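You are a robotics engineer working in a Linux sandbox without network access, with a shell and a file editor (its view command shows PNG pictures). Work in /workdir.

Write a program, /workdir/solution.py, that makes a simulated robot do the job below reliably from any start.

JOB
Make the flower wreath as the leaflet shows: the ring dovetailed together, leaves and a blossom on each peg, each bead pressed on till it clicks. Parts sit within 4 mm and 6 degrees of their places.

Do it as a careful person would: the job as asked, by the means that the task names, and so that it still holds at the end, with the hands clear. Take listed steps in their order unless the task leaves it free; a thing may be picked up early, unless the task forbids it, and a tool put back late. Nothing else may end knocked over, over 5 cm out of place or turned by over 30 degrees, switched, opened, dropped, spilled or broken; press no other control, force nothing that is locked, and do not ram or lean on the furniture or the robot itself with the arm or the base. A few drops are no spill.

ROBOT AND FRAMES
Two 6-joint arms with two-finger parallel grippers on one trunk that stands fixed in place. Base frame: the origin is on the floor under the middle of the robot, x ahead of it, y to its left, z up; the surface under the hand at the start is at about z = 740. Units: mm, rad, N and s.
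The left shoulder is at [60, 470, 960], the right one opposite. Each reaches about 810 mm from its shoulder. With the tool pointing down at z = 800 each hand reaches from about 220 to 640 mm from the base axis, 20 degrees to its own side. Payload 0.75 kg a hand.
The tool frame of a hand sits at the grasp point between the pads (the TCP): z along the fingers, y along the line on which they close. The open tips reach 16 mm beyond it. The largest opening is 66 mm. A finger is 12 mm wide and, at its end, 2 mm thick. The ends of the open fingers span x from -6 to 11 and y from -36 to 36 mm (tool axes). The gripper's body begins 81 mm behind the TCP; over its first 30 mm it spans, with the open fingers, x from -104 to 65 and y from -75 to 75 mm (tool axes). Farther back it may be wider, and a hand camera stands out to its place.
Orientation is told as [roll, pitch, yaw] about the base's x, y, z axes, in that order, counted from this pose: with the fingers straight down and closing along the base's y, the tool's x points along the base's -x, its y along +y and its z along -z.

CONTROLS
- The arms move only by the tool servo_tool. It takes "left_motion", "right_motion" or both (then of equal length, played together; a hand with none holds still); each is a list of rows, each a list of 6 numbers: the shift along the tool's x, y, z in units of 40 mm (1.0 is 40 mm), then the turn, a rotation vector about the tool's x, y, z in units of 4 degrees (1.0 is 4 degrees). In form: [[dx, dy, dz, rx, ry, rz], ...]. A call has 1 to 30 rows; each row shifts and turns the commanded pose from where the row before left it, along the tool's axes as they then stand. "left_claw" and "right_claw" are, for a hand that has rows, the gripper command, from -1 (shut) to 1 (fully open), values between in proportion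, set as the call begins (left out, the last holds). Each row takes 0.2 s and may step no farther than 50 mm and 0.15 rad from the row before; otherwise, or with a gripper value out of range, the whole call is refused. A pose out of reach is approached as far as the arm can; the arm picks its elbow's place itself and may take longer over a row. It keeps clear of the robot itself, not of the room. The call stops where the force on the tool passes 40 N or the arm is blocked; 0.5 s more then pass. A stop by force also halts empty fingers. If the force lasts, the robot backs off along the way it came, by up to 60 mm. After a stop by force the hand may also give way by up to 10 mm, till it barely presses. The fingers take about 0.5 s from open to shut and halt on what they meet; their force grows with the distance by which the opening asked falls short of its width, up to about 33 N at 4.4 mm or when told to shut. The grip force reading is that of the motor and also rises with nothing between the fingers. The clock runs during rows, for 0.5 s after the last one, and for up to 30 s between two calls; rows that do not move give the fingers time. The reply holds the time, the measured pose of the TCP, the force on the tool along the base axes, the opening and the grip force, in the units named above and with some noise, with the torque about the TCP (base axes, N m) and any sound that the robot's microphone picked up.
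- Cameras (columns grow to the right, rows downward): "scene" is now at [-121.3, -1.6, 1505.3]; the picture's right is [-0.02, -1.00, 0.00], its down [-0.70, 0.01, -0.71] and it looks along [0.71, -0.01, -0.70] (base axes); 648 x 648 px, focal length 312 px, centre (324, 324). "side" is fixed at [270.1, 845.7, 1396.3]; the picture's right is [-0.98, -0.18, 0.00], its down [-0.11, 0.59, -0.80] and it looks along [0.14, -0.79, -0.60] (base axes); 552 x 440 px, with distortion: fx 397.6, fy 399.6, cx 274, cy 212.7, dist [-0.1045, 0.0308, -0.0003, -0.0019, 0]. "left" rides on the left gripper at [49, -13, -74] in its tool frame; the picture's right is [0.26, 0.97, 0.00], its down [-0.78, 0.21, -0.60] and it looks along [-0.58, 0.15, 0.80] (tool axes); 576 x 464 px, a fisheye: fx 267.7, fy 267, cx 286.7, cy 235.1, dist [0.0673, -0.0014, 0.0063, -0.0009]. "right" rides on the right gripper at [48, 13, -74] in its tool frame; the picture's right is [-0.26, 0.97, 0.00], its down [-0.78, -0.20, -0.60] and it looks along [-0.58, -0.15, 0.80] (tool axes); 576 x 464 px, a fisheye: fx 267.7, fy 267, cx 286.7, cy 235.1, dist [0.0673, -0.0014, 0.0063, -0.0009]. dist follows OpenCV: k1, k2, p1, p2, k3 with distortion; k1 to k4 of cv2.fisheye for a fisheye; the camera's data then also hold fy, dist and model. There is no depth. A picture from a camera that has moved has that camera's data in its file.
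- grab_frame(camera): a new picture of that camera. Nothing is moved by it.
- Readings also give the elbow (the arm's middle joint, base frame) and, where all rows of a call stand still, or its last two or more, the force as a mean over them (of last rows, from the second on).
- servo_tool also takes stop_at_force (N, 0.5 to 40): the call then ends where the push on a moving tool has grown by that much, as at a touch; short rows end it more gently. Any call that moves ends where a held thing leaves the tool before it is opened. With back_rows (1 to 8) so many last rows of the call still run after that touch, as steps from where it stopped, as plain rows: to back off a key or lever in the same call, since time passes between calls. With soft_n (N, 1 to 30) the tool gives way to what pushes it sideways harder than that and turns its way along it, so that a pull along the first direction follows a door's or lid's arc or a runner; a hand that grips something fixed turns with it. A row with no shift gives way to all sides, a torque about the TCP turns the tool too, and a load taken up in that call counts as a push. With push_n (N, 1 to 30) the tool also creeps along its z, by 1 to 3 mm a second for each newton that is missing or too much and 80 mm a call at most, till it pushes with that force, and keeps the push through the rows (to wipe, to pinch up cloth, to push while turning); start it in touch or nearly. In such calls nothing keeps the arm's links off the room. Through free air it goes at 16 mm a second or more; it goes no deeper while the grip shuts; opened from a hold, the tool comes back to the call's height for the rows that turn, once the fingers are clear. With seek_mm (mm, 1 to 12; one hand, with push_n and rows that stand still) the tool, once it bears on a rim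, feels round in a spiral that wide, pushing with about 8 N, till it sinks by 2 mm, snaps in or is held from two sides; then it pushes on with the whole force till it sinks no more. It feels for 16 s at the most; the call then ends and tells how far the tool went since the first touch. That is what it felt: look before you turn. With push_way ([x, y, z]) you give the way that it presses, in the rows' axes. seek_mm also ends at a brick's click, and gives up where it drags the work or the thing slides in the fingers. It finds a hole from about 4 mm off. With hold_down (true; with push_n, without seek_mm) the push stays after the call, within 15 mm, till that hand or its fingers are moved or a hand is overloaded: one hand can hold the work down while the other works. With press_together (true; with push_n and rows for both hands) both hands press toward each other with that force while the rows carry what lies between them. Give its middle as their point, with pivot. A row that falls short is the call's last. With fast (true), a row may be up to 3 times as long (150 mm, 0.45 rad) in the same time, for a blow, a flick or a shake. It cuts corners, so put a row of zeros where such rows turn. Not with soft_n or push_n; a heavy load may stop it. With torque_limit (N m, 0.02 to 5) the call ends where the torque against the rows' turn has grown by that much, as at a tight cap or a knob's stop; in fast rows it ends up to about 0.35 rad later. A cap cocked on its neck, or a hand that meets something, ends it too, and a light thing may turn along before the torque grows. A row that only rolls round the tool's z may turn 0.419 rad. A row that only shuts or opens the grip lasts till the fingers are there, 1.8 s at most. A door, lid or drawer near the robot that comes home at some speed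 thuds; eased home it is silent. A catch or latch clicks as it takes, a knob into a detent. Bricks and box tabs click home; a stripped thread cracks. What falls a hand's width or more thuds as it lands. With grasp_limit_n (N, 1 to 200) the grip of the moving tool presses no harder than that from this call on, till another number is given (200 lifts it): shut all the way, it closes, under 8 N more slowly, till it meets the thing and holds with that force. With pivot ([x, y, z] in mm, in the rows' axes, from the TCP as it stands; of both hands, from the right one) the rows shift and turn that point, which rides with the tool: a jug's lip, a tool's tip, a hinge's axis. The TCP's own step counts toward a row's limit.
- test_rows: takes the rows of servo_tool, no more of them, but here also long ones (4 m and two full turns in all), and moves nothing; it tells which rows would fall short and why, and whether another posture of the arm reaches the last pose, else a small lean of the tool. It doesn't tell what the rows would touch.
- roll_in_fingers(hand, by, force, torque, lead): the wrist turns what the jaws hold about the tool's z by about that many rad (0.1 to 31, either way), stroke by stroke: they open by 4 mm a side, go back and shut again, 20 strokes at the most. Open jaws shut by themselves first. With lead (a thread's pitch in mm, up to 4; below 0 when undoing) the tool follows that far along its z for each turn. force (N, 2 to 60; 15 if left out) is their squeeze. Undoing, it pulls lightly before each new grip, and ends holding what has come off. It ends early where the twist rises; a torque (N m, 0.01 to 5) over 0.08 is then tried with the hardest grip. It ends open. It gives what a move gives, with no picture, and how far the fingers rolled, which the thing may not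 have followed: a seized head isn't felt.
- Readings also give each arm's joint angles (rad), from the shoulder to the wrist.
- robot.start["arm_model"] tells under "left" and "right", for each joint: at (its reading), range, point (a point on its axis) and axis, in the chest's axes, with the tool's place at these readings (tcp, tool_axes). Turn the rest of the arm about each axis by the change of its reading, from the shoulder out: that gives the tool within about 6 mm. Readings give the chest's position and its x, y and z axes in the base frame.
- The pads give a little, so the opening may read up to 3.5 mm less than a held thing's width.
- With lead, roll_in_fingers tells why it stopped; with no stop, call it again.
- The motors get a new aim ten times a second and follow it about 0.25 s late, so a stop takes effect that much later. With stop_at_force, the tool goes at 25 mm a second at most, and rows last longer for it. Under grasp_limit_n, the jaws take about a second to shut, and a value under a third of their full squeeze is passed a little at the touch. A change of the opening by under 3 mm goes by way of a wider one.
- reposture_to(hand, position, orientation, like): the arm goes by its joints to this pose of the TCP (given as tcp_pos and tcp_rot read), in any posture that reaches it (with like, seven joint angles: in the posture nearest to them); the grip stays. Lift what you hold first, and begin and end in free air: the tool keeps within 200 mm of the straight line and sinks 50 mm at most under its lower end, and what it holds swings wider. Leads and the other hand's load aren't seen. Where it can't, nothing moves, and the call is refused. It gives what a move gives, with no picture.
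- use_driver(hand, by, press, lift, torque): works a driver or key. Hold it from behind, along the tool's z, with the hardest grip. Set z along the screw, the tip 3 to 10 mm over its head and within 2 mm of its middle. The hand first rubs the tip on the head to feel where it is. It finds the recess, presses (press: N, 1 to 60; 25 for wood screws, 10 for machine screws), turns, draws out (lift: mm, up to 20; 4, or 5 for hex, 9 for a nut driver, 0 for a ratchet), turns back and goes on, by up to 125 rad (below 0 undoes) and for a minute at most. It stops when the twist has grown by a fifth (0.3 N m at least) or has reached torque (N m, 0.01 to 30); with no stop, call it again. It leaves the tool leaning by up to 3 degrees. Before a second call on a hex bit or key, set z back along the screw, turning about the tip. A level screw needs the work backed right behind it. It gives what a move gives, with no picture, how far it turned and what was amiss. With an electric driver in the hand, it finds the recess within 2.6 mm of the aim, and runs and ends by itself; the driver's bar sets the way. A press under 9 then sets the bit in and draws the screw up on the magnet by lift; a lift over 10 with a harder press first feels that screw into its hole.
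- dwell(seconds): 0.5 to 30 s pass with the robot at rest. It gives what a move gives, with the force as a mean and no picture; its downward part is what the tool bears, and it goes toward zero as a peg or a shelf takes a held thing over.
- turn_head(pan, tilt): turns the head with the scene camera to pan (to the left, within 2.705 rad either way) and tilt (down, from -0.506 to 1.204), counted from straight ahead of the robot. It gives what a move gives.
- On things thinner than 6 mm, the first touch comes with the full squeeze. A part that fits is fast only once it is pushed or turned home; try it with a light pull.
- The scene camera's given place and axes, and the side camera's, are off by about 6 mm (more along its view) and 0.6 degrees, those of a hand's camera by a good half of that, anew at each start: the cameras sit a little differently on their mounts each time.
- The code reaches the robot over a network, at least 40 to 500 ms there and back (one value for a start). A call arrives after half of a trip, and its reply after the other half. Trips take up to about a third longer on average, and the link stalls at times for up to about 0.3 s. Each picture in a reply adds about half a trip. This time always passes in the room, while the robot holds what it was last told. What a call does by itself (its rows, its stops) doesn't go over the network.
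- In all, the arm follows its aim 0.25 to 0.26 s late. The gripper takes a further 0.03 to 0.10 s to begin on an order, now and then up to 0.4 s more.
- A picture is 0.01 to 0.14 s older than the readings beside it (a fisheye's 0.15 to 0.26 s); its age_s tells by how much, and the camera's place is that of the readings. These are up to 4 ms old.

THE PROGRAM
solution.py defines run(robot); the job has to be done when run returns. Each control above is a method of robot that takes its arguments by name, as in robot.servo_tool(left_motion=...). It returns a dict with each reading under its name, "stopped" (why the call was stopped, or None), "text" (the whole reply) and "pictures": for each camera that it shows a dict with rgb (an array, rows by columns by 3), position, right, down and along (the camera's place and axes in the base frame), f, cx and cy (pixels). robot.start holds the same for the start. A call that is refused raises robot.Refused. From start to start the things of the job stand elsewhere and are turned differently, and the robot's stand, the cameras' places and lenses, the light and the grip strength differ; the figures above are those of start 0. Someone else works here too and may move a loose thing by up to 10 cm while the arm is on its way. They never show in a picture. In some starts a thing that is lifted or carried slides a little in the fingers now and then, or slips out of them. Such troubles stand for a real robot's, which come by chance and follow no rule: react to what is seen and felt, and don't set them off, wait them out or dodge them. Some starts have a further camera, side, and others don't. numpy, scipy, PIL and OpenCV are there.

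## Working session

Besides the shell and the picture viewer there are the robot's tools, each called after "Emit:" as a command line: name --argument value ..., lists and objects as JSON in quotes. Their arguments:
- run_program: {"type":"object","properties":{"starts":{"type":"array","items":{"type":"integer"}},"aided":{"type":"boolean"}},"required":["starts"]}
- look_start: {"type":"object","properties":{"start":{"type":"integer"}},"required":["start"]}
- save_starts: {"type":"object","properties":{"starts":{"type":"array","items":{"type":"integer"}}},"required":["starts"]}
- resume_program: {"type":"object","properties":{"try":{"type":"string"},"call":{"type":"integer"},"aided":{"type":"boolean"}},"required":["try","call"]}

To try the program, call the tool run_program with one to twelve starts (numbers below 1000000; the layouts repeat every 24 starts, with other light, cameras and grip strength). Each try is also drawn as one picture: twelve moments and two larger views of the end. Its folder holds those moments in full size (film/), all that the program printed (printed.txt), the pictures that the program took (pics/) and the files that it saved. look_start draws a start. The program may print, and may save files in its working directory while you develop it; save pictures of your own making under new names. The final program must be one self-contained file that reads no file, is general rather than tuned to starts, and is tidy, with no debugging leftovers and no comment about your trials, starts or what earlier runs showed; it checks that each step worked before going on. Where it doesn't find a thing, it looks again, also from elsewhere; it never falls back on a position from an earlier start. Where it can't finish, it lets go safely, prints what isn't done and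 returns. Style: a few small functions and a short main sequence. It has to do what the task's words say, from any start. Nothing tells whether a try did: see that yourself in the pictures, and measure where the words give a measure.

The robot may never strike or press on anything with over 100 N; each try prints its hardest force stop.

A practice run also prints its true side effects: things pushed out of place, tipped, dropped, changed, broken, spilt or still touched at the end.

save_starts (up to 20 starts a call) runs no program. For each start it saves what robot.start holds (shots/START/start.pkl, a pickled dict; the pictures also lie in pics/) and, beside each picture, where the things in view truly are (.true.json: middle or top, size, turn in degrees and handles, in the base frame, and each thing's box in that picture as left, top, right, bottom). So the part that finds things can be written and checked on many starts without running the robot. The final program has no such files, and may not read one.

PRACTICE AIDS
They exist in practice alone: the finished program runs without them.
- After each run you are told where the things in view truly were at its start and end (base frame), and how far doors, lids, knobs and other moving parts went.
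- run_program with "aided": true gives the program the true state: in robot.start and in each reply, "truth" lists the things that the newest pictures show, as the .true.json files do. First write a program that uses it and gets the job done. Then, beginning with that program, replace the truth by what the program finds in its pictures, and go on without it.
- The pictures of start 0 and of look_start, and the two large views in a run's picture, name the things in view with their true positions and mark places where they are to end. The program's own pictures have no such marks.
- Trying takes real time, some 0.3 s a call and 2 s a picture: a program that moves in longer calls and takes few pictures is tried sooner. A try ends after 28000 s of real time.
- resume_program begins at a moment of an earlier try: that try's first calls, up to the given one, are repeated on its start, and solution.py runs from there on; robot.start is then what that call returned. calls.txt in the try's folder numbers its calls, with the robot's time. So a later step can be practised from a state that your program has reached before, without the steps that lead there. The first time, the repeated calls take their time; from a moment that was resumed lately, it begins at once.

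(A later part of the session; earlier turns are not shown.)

```bash
cd /workdir && ls && ls src dev runs && wc -l src/*.py
```

```text
dev
log.txt
pics
runs
shots
solution.py
src
start0
tmp
dev:
a.py
b.py
base0.py
beads.json
build.py
cam.py
debug.py
e1.py
exp_fric.py
exp_ik.py
fake.py
fitbead.py
fitfinger.py
fitfric.py
fitik.py
fitseg.py
ikdata.py
kin.py
mont.py
mv.py
nsim.py
plot.py
rp.py
see.py
shapes0.py
sol.py
sub.py
t_survey.py
vis0.py

runs:
003_start0
004_start0
004_start1
004_start2
004_start3
005_start0
005_start24
005_start48
006_start0
006_start24
006_start48
007_start14
007_start18
007_start28
007_start4
007_start7
008_start0
008_start1
008_start2
008_start3
008_start5
008_start6
009_start34
009_start8
009_start9
010_start34
011_start34
012_start0
013_start0
013_start1
013_start3
014_start0
014_start1
014_start3
015_start3
015_start8

src:
a_geometry.py
b_parts.py
c_vision.py
d_arms.py
e_world.py
f_plan.py
g_skills.py
h_main.py
  105 src/a_geometry.py
  144 src/b_parts.py
  181 src/c_vision.py
  227 src/d_arms.py
  256 src/e_world.py
  167 src/f_plan.py
  225 src/g_skills.py
  121 src/h_main.py
 1426 total
```

```bash
cd /workdir && cat src/a_geometry.py src/b_parts.py src/c_vision.py
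```

```text
"""Makes the flower wreath.

The head camera finds the parts. The hand cameras then follow their edges, and one Kalman
filter keeps the poses of all parts together with the errors of the arms' readings.
Lengths are in mm and angles in rad; a pose is a 4 x 4 matrix.
"""
import collections
import itertools

import cv2
import numpy as np
from numpy import pi, radians
from numpy.linalg import inv, norm, solve

UP = np.array([0.0, 0.0, 1.0])


# ---------------------------------------------------------------------------- geometry

def pose(at=(0, 0, 0), turn=(0, 0, 0)):
    """The pose with this position and rotation vector."""
    T = np.eye(4)
    T[:3, :3] = cv2.Rodrigues(np.array(turn, float))[0]
    T[:3, 3] = at
    return T


def about(axis, angle):
    """A turn about the axis "x", "y" or "z"."""
    return pose(turn=np.eye(3)["xyz".index(axis)] * angle)


def stepped(T, step):
    """T after a shift and a turn along its own axes."""
    return T @ pose(step[:3], step[3:])


def step_to(A, B):
    """The step that leads from A to B."""
    D = inv(A) @ B
    return np.r_[D[:3, 3], cv2.Rodrigues(D[:3, :3])[0].ravel()]


def raised(T, height):
    return pose((0, 0, height)) @ T


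def apply(T, points):
    """The points moved by a pose, or by each of many poses."""
    return np.asarray(points) @ np.swapaxes(T[..., :3, :3], -1, -2) + (T[:3, 3] if T.ndim == 2 else T[:, None, :3, 3])


def adjoint(T):
    """Turns a small step in T's own frame into the same step in the frame that T is given in."""
    R = T[:3, :3]
    return np.block([[R, np.cross(T[:3, 3], R.T).T], [np.zeros((3, 3)), R]])


def unit(v):
    return v / (norm(v, axis=-1, keepdims=True) + 1e-12)


def polar(radius, angle):
    return np.stack([radius * np.cos(angle), radius * np.sin(angle)], -1)


def at_height(points, z):
    return np.concatenate([points, np.full(np.shape(points)[:-1] + (1,), z)], -1)


def yaw_of(T):
    return np.arctan2(T[1, 0], T[0, 0])


def tilt_of(T):
    return np.arccos(np.clip(T[..., 2, 2], -1, 1))


def flat(T, z):
    """T laid level at this height."""
    return pose((T[0, 3], T[1, 3], z), yaw_of(T) * UP)


def grid(low, high, cell):
    return np.stack(np.meshgrid(*(np.arange(a, b + cell / 2, cell) for a, b in zip(low, high)), indexing="ij"), -1)


def along_loop(corners, count):
    """Evenly spaced places on a closed polygon: the corner before each, and the share of that side."""
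    run = np.r_[0, np.cumsum(norm(np.roll(corners, -1, 0) - corners, axis=1))]
    places = np.interp((np.arange(count) + 0.5) / count * run[-1], run, np.arange(len(run)))
    return places.astype(int), (places % 1)[:, None]


def sample(image, pixels, outside=0):
    """The image's values at these (column, row) places, given as a list or as a grid."""
    grid = np.asarray(pixels, np.float32)
    values = cv2.remap(image, grid if grid.ndim == 3 else grid[None], None, cv2.INTER_LINEAR,
                       borderValue=outside)
    return values if grid.ndim == 3 else values[0]


def spread(xy, z, tilt, yaw):
    """The covariance of a pose from its deviations in mm and degrees."""
    return np.diag(np.r_[xy, xy, z, radians([tilt, tilt, yaw])] ** 2)
# ------------------------------------------------------------------ shapes of the parts

class Plate:
    """A flat outline (counter-clockwise) between two heights. With no hue it only hides others."""

    def __init__(self, outline, low, high, hue=None):
        self.outline, self.low, self.high, self.hue = np.array(outline, float), low, high, hue
        sides = np.roll(self.outline, -1, 0) - self.outline
        corner, share = along_loop(self.outline, int(min(norm(sides, axis=1).sum() / 1.7, 400)))
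        self.rim = self.outline[corner] + sides[corner] * share
        self.ways = at_height(unit(sides[corner]), 0)
        self.cell = max(0.25, np.ptp(self.outline) / 600)
        self.origin = self.outline.min(0) - 12
        filled = np.zeros(((np.ptp(self.outline, axis=0) + 24) / self.cell).astype(int)[::-1], np.uint8)
        cv2.fillPoly(filled, [np.int32((self.outline - self.origin) / self.cell * 16)], 1, shift=4)
        self.field = self.cell * (cv2.distanceTransform(1 - filled, cv2.DIST_L2, 5)
                                  - cv2.distanceTransform(filled, cv2.DIST_L2, 5))

    def beside(self, points):
        """How far the points lie outside the outline (12 mm at most)."""
        return np.minimum(sample(self.field, (points[..., :2] - self.origin) / self.cell, 12), 12)

    def crossings(self, points, eye):
        """For the sight lines to the points: how far they miss the solid before the points, and at all."""
        way = unit(eye - points)
        run = (np.linspace(self.low, self.high, 5)[:, None] - points[:, 2]) / (way[:, 2] + 1e-9)
        miss = self.beside(points + run[..., None] * way)
        return np.where(run > 1.2, miss, 12).min(0), miss.min(0)

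    def edges(self, pixels, eye):
        """Edge points, their normals in the picture, which are creases, and the side's width in pixels."""
        count = len(self.rim)
        points = np.vstack([at_height(self.rim, self.high), at_height(self.rim, self.low)])
        ways = np.tile(self.ways, (2, 1))
        places = pixels(points)
        normals = unit(pixels(points + 0.1 * ways) - places)[:, ::-1] * (-1, 1)
        facing = (eye - points)[:, 0] * ways[:, 1] > (eye - points)[:, 1] * ways[:, 0]
        side = facing * np.tile(abs(((places[:count] - places[count:]) * normals[:count]).sum(1)), 2)
        upper = np.arange(2 * count) < count
        keep = upper | (side > 3.5)
        return points[keep], normals[keep], (upper & (side > 1.5))[keep], side[keep]


class Lump(Plate):
    """The convex hull of some points."""

    def __init__(self, points, hue):
        self.points = np.array(points, float)
        hull = cv2.convexHull(np.float32(self.points[:, :2]))[:, 0]
        super().__init__(hull, self.points[:, 2].min(), self.points[:, 2].max(), hue)

    def edges(self, pixels, eye, count=48):
        places = pixels(self.points)
        hull = cv2.convexHull(np.float32(places), returnPoints=False)[:, 0]
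        corner, share = along_loop(places[hull], count)
        a, b = hull[corner], hull[(corner + 1) % len(hull)]
        normals = unit(places[b] - places[a])[:, ::-1] * (1, -1)
        return self.points[a] * (1 - share) + self.points[b] * share, normals, np.zeros(count, bool), np.zeros(count)


def lathe(profile, hue):
    return Lump(np.vstack([at_height(polar(r, np.arange(32) * pi / 16), z) for r, z in profile]), hue)


def oblong(x, y):
    return np.array([(x, y), (-x, y), (-x, -y), (x, -y)]) / 2


def disc(radius, at=(0, 0)):
    return polar(radius, np.arange(16) * pi / 8) + at


def segment_outline():
    """A sixth of the ring about its peg, x outward: the socket lies at +y, the tab at -y."""
    def end(sign, corners):
        return apply(about("z", sign * pi / 6), at_height(np.array(corners) + (RING, 0), 0))[:, :2]
    socket = end(1, [(6.6, -0.3), (10.1, -12.6), (-10.1, -12.6), (-6.6, -0.3)])
    tab = end(-1, [(-5.9, 0.3), (-9.5, -12), (9.5, -12), (5.9, 0.3)])
    outer, inner = (polar(r, np.linspace(-1, 1, 21) * (pi / 6 - 0.3 / r)) for r in (RING + 21, RING - 21))
    return np.vstack([outer, socket, inner[::-1], tab]) - (RING, 0)


def leaf_outline():
    quarter = np.array([(47, 0), (42.9, 3.6), (38, 6.7), (33.1, 8.4), (29.1, 8.8), (31.8, 12.2), (33.8, 16.6),
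                        (35.2, 21.2), (30, 22.1), (24.8, 22.3), (19.5, 20.7), (14.7, 16.8), (10.3, 10.2)])
    half = np.vstack([quarter, (quarter * (-1, 1))[:0:-1]])
    return np.vstack([half, -half])


def petal_outline(tip, long, wide, turn):
    """Five ellipses with these half axes, reaching out to the radius tip."""
    angle = radians(np.linspace(-36, 36, 15)[:-1])
    middle = tip - long
    a, b = (np.cos(angle) / long) ** 2 + (np.sin(angle) / wide) ** 2, middle * np.cos(angle) / long ** 2
    radius = (b + np.sqrt(b * b - a * ((middle / long) ** 2 - 1))) / a
    return np.vstack([polar(radius, angle + turn + k * 2 * pi / 5) for k in range(5)])


RING = 95
TABLE, MAT, PEG_TOP = 740, 743, 30
BLOSSOM_ORDER = ("blue", "purple", "pink", "purple", "blue")
BOARD = Plate(segment_outline(), 0, 8.7, "wood")
RIBBON = Plate([(15, 28), (10, 34), (-9, 34), (-13, 27), (-13, -27), (-9, -34), (10, -34), (15, -28)], 9, 26)
BEAD = lathe([(7.3, -7), (7.75, -4.4), (8, -1.9), (8, 0.8), (7.6, 3.1), (6.8, 4.7), (5.6, 5.8), (3.8, 6.5),
              (0.5, 6.9)], "yellow")
SHAPES = {
    "mat": [Plate(oblong(340, 270), 2.5, 3, "mat")],
    "tray": [Plate(oblong(334, 294), 9.9, 10, "felt"), Plate(oblong(340, 300), 0, 9.5)],
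    "foot": [Plate(oblong(40, 420), 0, 0, "felt")],
    "leaflet": [Plate(oblong(300, 430), 0, 2)],
    "bow": [BOARD, RIBBON, Plate(oblong(16, 20) + (30, 0), 3, 6)],
    "segment": [BOARD, lathe([(2.9, 14), (2.9, 28.1), (1.8, 30)], "peg"), Plate(oblong(8, 8), 9, 14)],
    "leaf": [Plate(leaf_outline(), 0, 4, "green")],
    "bead": [BEAD],
    **{hue: [Plate(petal_outline(27.5, 13.38, 10.72, 0), 0, 2.9, hue),
             Plate(petal_outline(18.79, 8.94, 7.16, pi / 5), 2.9, 5.8, hue)] for hue in set(BLOSSOM_ORDER)},
}
SETS = {"bow": 1, "segment": 5, "leaf": 5, "blue": 2, "purple": 2, "pink": 1, "bead": 5}
RESTING = {**dict.fromkeys(SETS, TABLE + 20), "mat": TABLE, "tray": TABLE, "bow": MAT, "segment": TABLE + 5,
           "bead": TABLE + 10}
SEATS = {**dict.fromkeys(BLOSSOM_ORDER, pose((0, 0, 13))), "bow": pose(), "segment": pose(),
         "leaf": pose((0, 0, 9), pi / 2 * UP), "bead": pose((0, 0, 26))}
PLACES = {**dict.fromkeys(SETS, (1, 2, 3, 4, 5)), "bow": (0,), "blue": (1, 5), "purple": (2, 4), "pink": (3,)}
AREA = [((250, -720), (800, 800)), ((380, -520), (580, 560))]
SYMMETRY = {"leaf": 2, "blue": 5, "purple": 5, "pink": 5}

# One finger, from the middle of its tip's inner edge: x toward the camera, y outward, z ahead.
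TIP = np.array([(4.95, 0, 0), (-4.95, 0, 0), (4.95, 1.63, 0), (-10.35, 1.5, -15.55), (8.03, 8.67, -15.55),
                (-8.35, 4.67, -15.55)])
FINGER = np.array([(5, 0, 0), (-5, 0, 0), (5, 1.7, 0), (-5, 1.7, 0), (16, 5, -55), (16, 27, -55), (-29, 7, -72),
                   (-29, 30, -72), (16, 7, -75), (16, 30, -75)])
KNUCKLE = np.array([(x, y, z) for x, z in ((17, -55), (23, -61), (25, -68), (21, -75), (-20, -100))
                    for y in (6, 28)])


def round_ring(angle):
    """From a segment's frame to the frame that much farther round the ring."""
    return pose((-RING, 0, 0), angle * UP) @ pose((RING, 0, 0))


def spins(kind):
    """The turns about its axis that leave a part as it was."""
    count = 12 if kind == "bead" else SYMMETRY.get(kind, 1)
    return np.array([about("z", 2 * pi * k / count) for k in range(count)])
# ----------------------------------------------------------------------------- pictures

# Colours as (log red/green, log green/blue), counted from the grey of the trays' felt.
HUES = {"wood": (0.21, 0.38), "peg": (0.32, 0.46), "green": (-0.45, 0.59), "mat": (-0.45, 0.24),
        "blue": (-0.30, -0.16), "purple": (0.36, -0.39), "pink": (0.42, -0.12), "navy": (0, -0.8),
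        "yellow": (0.13, 0.72), "table": (0.17, 0.23)}


def chroma(rgb):
    levels = np.log(rgb + 4.0)
    return levels[..., :2] - levels[..., 1:]


def camera_pose(picture):
    """The camera's pose as the robot reads it."""
    u, _, v = np.linalg.svd(np.array([picture["right"], picture["down"], picture["along"]], float).T)
    T = pose(picture["position"])
    T[:3, :3] = u @ v
    return T


class View:
    """A picture with its lens, the pose it was taken from, its colour cast and its blind parts."""

    def __init__(self, picture, T, cast):
        self.rgb, self.T, self.cast = np.float32(picture["rgb"]), T, cast
        self.focal = np.array([picture["f"], picture.get("fy", picture["f"])])
        self.centre = np.array([picture["cx"], picture["cy"]])
        self.fisheye = picture.get("model") == "fisheye"
        self.bend = np.r_[1, picture.get("dist", [])[:4 if self.fisheye else 2]][::-1]
        self.blind = cv2.dilate(np.uint8(cv2.blur(self.rgb.max(2), (5, 5)) < 5), np.ones((15, 15)))

    def pixels(self, points, T=None):
        """Where points show, given in the frame T or else in the base frame."""
        seen = apply(inv(self.T) if T is None else inv(self.T) @ T, points)
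        off = np.hypot(seen[..., 0], seen[..., 1]) + 1e-9
        angle = np.arctan2(off, seen[..., 2])
        angle = angle if self.fisheye else np.tan(np.minimum(angle, 1.4))
        radius = angle * np.polyval(self.bend, np.minimum(angle, 1.5) ** 2)
        return seen[..., :2] * (radius / off)[..., None] * self.focal + self.centre

    def rays(self, pixels):
        """The sight lines through these pixels, along the base axes."""
        flat = (pixels - self.centre) / self.focal
        angle = radius = norm(flat, axis=-1, keepdims=True)
        for _ in range(10):
            angle = radius / np.polyval(self.bend, angle ** 2)
        angle = angle if self.fisheye else np.arctan(angle)
        return np.concatenate([unit(flat) * np.sin(angle), np.cos(angle)], -1) @ self.T[:3, :3].T

    def shows(self, pixels):
        return sample(self.blind, pixels, 1) == 0

    def likeness(self, rgb, hue):
        """How well colours match a hue, from 0 to 1."""
        if hue == "black":
            return np.clip(1.2 - rgb.mean(-1) / 130, 0, 1)
        colour = chroma(rgb) - self.cast
        if hue == "felt":
            return np.clip(1.25 - norm(colour, axis=-1) / 0.25, 0, 1)
        a, b = np.array(HUES[hue]) / np.dot(HUES[hue], HUES[hue])
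        along, across = colour @ (a, b), abs(colour @ (-b, a))
        return np.clip(np.minimum(along - 1.5 * across, 9 if hue == "yellow" else 5 - 2 * along), 0, 1)


def find_edges(view, solid, T, others, reach):
    """Seeks the solid's edges up to reach pixels from where they should show.

    others are (solid, pose) pairs that may hide it. Gives for each edge point that should show:
    the point, its normal, the pixel found, its weight (0 if none) and whether it must be found.
    """
    eye = view.T[:3, 3]
    points, normals, faint, side = solid.edges(lambda p: view.pixels(p, T), apply(inv(T), eye))
    places = view.pixels(points, T)
    visible = view.shows(places + 3 * normals) & view.shows(places - 3 * normals)
    if type(solid) is Plate:
        visible &= solid.crossings(points, apply(inv(T), eye))[0] > -0.4
    for other, where in others:
        before, anywhere = other.crossings(apply(inv(where) @ T, points), apply(inv(where), eye))
        visible &= before > 0.8
        if other.hue == solid.hue or {other.hue, solid.hue} == {"wood", "peg"}:
            faint |= anywhere < 1.5
    points, normals, faint, side, places = (a[visible] for a in (points, normals, faint, side, places))
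    if not len(points):
        return points, normals, places, side, faint
    run = np.arange(-reach - 2, reach + 2.1, 0.5)
    rgb = sample(view.rgb, places[:, None] + normals[:, None] * run[:, None])
    match, run = view.likeness(rgb, solid.hue), run[4:-4]
    change = rgb[:, 2:-6] - rgb[:, 6:-2]
    contrast = norm(change, axis=-1)
    right_way = np.where(faint[:, None], (change.sum(-1) > 0) | (solid.hue == "peg"),
                         np.clip(5 * (match[:, :-8] - match[:, 8:]), 0, 1))
    near = abs(run) <= np.where((side > 3.5) & (reach < 6), side / 2, reach)[:, None]
    score = contrast * np.clip(2 * match[:, :-8] - 0.5, 0, 1) * right_way * near
    rows, peak = np.arange(len(points)), score.argmax(1)
    for _ in range(3):
        peak = peak.clip(1, len(run) - 2)
        a, b, c = (contrast[rows, peak + k] for k in (-1, 0, 1))
        offset = run[peak] + 0.25 * (c - a) / np.maximum(2 * b - a - c, abs(c - a) + 1e-6)
        peak += np.argmax([a, b, c], 0) - 1
    found = (score.max(1) > 8) & (b >= a) & (b >= c)
    weight = found * np.where(faint, 0.05 if solid.hue == "peg" else 0.3, 1) / (1 + (side * (side <= 3.5)) ** 2)
    return points, normals, places + normals * offset[:, None], weight, ~faint


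class Fit:
    """The pose near T in which the solids best match the picture's edges.

    prior is T's covariance and guess a better pose to begin with. share is the part of the
    outline that was found again; (weight, pull) is the measurement in information form.
    """

    def __init__(self, view, solids, T, prior, others=(), guess=None):
        self.step = np.zeros(6) if guess is None else step_to(T, guess)
        scale = view.focal[0] / norm(T[:3, 3] - view.T[:3, 3])
        doubt = 3 * scale * np.sqrt(prior[0, 0] + prior[1, 1] + prior[5, 5] * abs(solids[0].outline).max() ** 2 / 2)
        first = np.clip(doubt, 3, max(3, min(16, 8 * scale))) if guess is None else max(3, min(7, 3 * scale))
        for reach in [r for r in (16, 11, 7, 5, 3) if r <= first] + [2]:
            now = stepped(T, self.step)
            edges = [find_edges(view, s, now, [(o, now) for o in solids if o is not s] + list(others), reach)
                     for s in solids if s.hue]
            points, normals, found, trust, needed = (np.concatenate(column) for column in zip(*edges))
            self.hits, self.share = 0, 0.0
            if (trust > 0).sum() < 8:
                return
            for _ in range(3):
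                miss = self.improve(view, T, prior, points, normals, found, trust, reach)
        self.T = stepped(T, self.step)
        hit = (trust > 0) & (abs(miss) < 1.1)
        self.hits, self.share = int(hit.sum()), (hit & needed).sum() / max(needed.sum(), 1)

    def improve(self, view, T, prior, points, normals, found, trust, reach):
        """One robust Gauss-Newton step. Gives each edge's miss in pixels."""
        nudges = np.vstack([np.zeros(3), 0.01 * np.eye(3)])[:, None]
        misses = ((view.pixels(points + nudges, stepped(T, self.step)) - found) * normals).sum(-1)
        miss, slope = misses[0], (misses[1:] - misses[0]).T / 0.01
        J = np.c_[slope, np.cross(points, slope)]
        trust = trust / (1 + (4 * miss / reach) ** 2)
        trust = trust / ((0.15 * reach) ** 2 * max(1, trust.sum() / 25))
        self.weight = (J.T * trust) @ J
        self.pull = self.weight @ self.step - J.T @ (trust * miss)
        self.step = solve(self.weight + inv(prior), self.pull)
        return miss


def search(view, kind, low, high, z, count):
    """The count best places for a part that lies flat at height z, between the corners low and high.

    Gives (score, pose) pairs, best first; a clear match scores about 1.
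    """
    solid = SHAPES[kind][0]
    cell = 1.5 if kind in SETS else 4
    half = int((norm(solid.outline, axis=1).max() + 8) / cell)
    axes = [np.arange(a - half * cell, b + (half + 1) * cell, cell) for a, b in zip(low, high)]
    pixels = view.pixels(at_height(np.stack(np.meshgrid(*axes), -1), z + solid.high * (kind != "bead")))
    rgb, shown = sample(view.rgb, pixels), view.shows(pixels)
    match = view.likeness(rgb, solid.hue)
    if solid.hue in ("wood", "yellow"):
        match = np.clip((match - 0.45) / 0.45, 0, 1)
    ribbon = cv2.dilate(np.float32(view.likeness(rgb, "navy") > 0.3) * shown, np.ones((5, 5)))
    match = np.float32(np.where(shown, np.maximum(match, 0.5 * ribbon * (kind == "bow")), 0.3))
    if kind not in SETS:
        yaws = radians(np.arange(-10, 11, 2.5))
    else:
        yaws = [0] if kind == "bead" else np.arange(0, 2 * pi / SYMMETRY.get(kind, 1), radians(7.5))
    best, turn = -np.inf, 0.0
    for yaw in yaws:
        stamp = np.zeros((2 * half + 1,) * 2, np.float32)
        outline = apply(about("z", yaw), at_height(solid.outline, 0))[:, :2]
        cv2.fillPoly(stamp, [np.int32((outline / cell + half) * 16)], 1, shift=4)
        stamp -= cv2.GaussianBlur(stamp, (0, 0), 6 / cell) * (1 - 0.3 * (kind in SETS) * stamp)
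        score = cv2.matchTemplate(match, stamp / stamp[stamp > 0].sum(), cv2.TM_CCORR)
        best, turn = np.maximum(best, score), np.where(score > best, yaw, turn)
    if solid is BOARD:
        best *= (cv2.GaussianBlur(ribbon, (0, 0), 15 / cell)[half:-half, half:-half] > 0.08) == (kind == "bow")
    places = []
    for _ in range(count):
        _, score, _, (column, row) = cv2.minMaxLoc(best)
        places.append((score, pose((axes[0][column + half], axes[1][row + half], z), UP * turn[row, column])))
        cv2.circle(best, (column, row), int(0.8 * np.ptp(solid.outline, axis=0).min() / cell), -9, -1)
    return places
```

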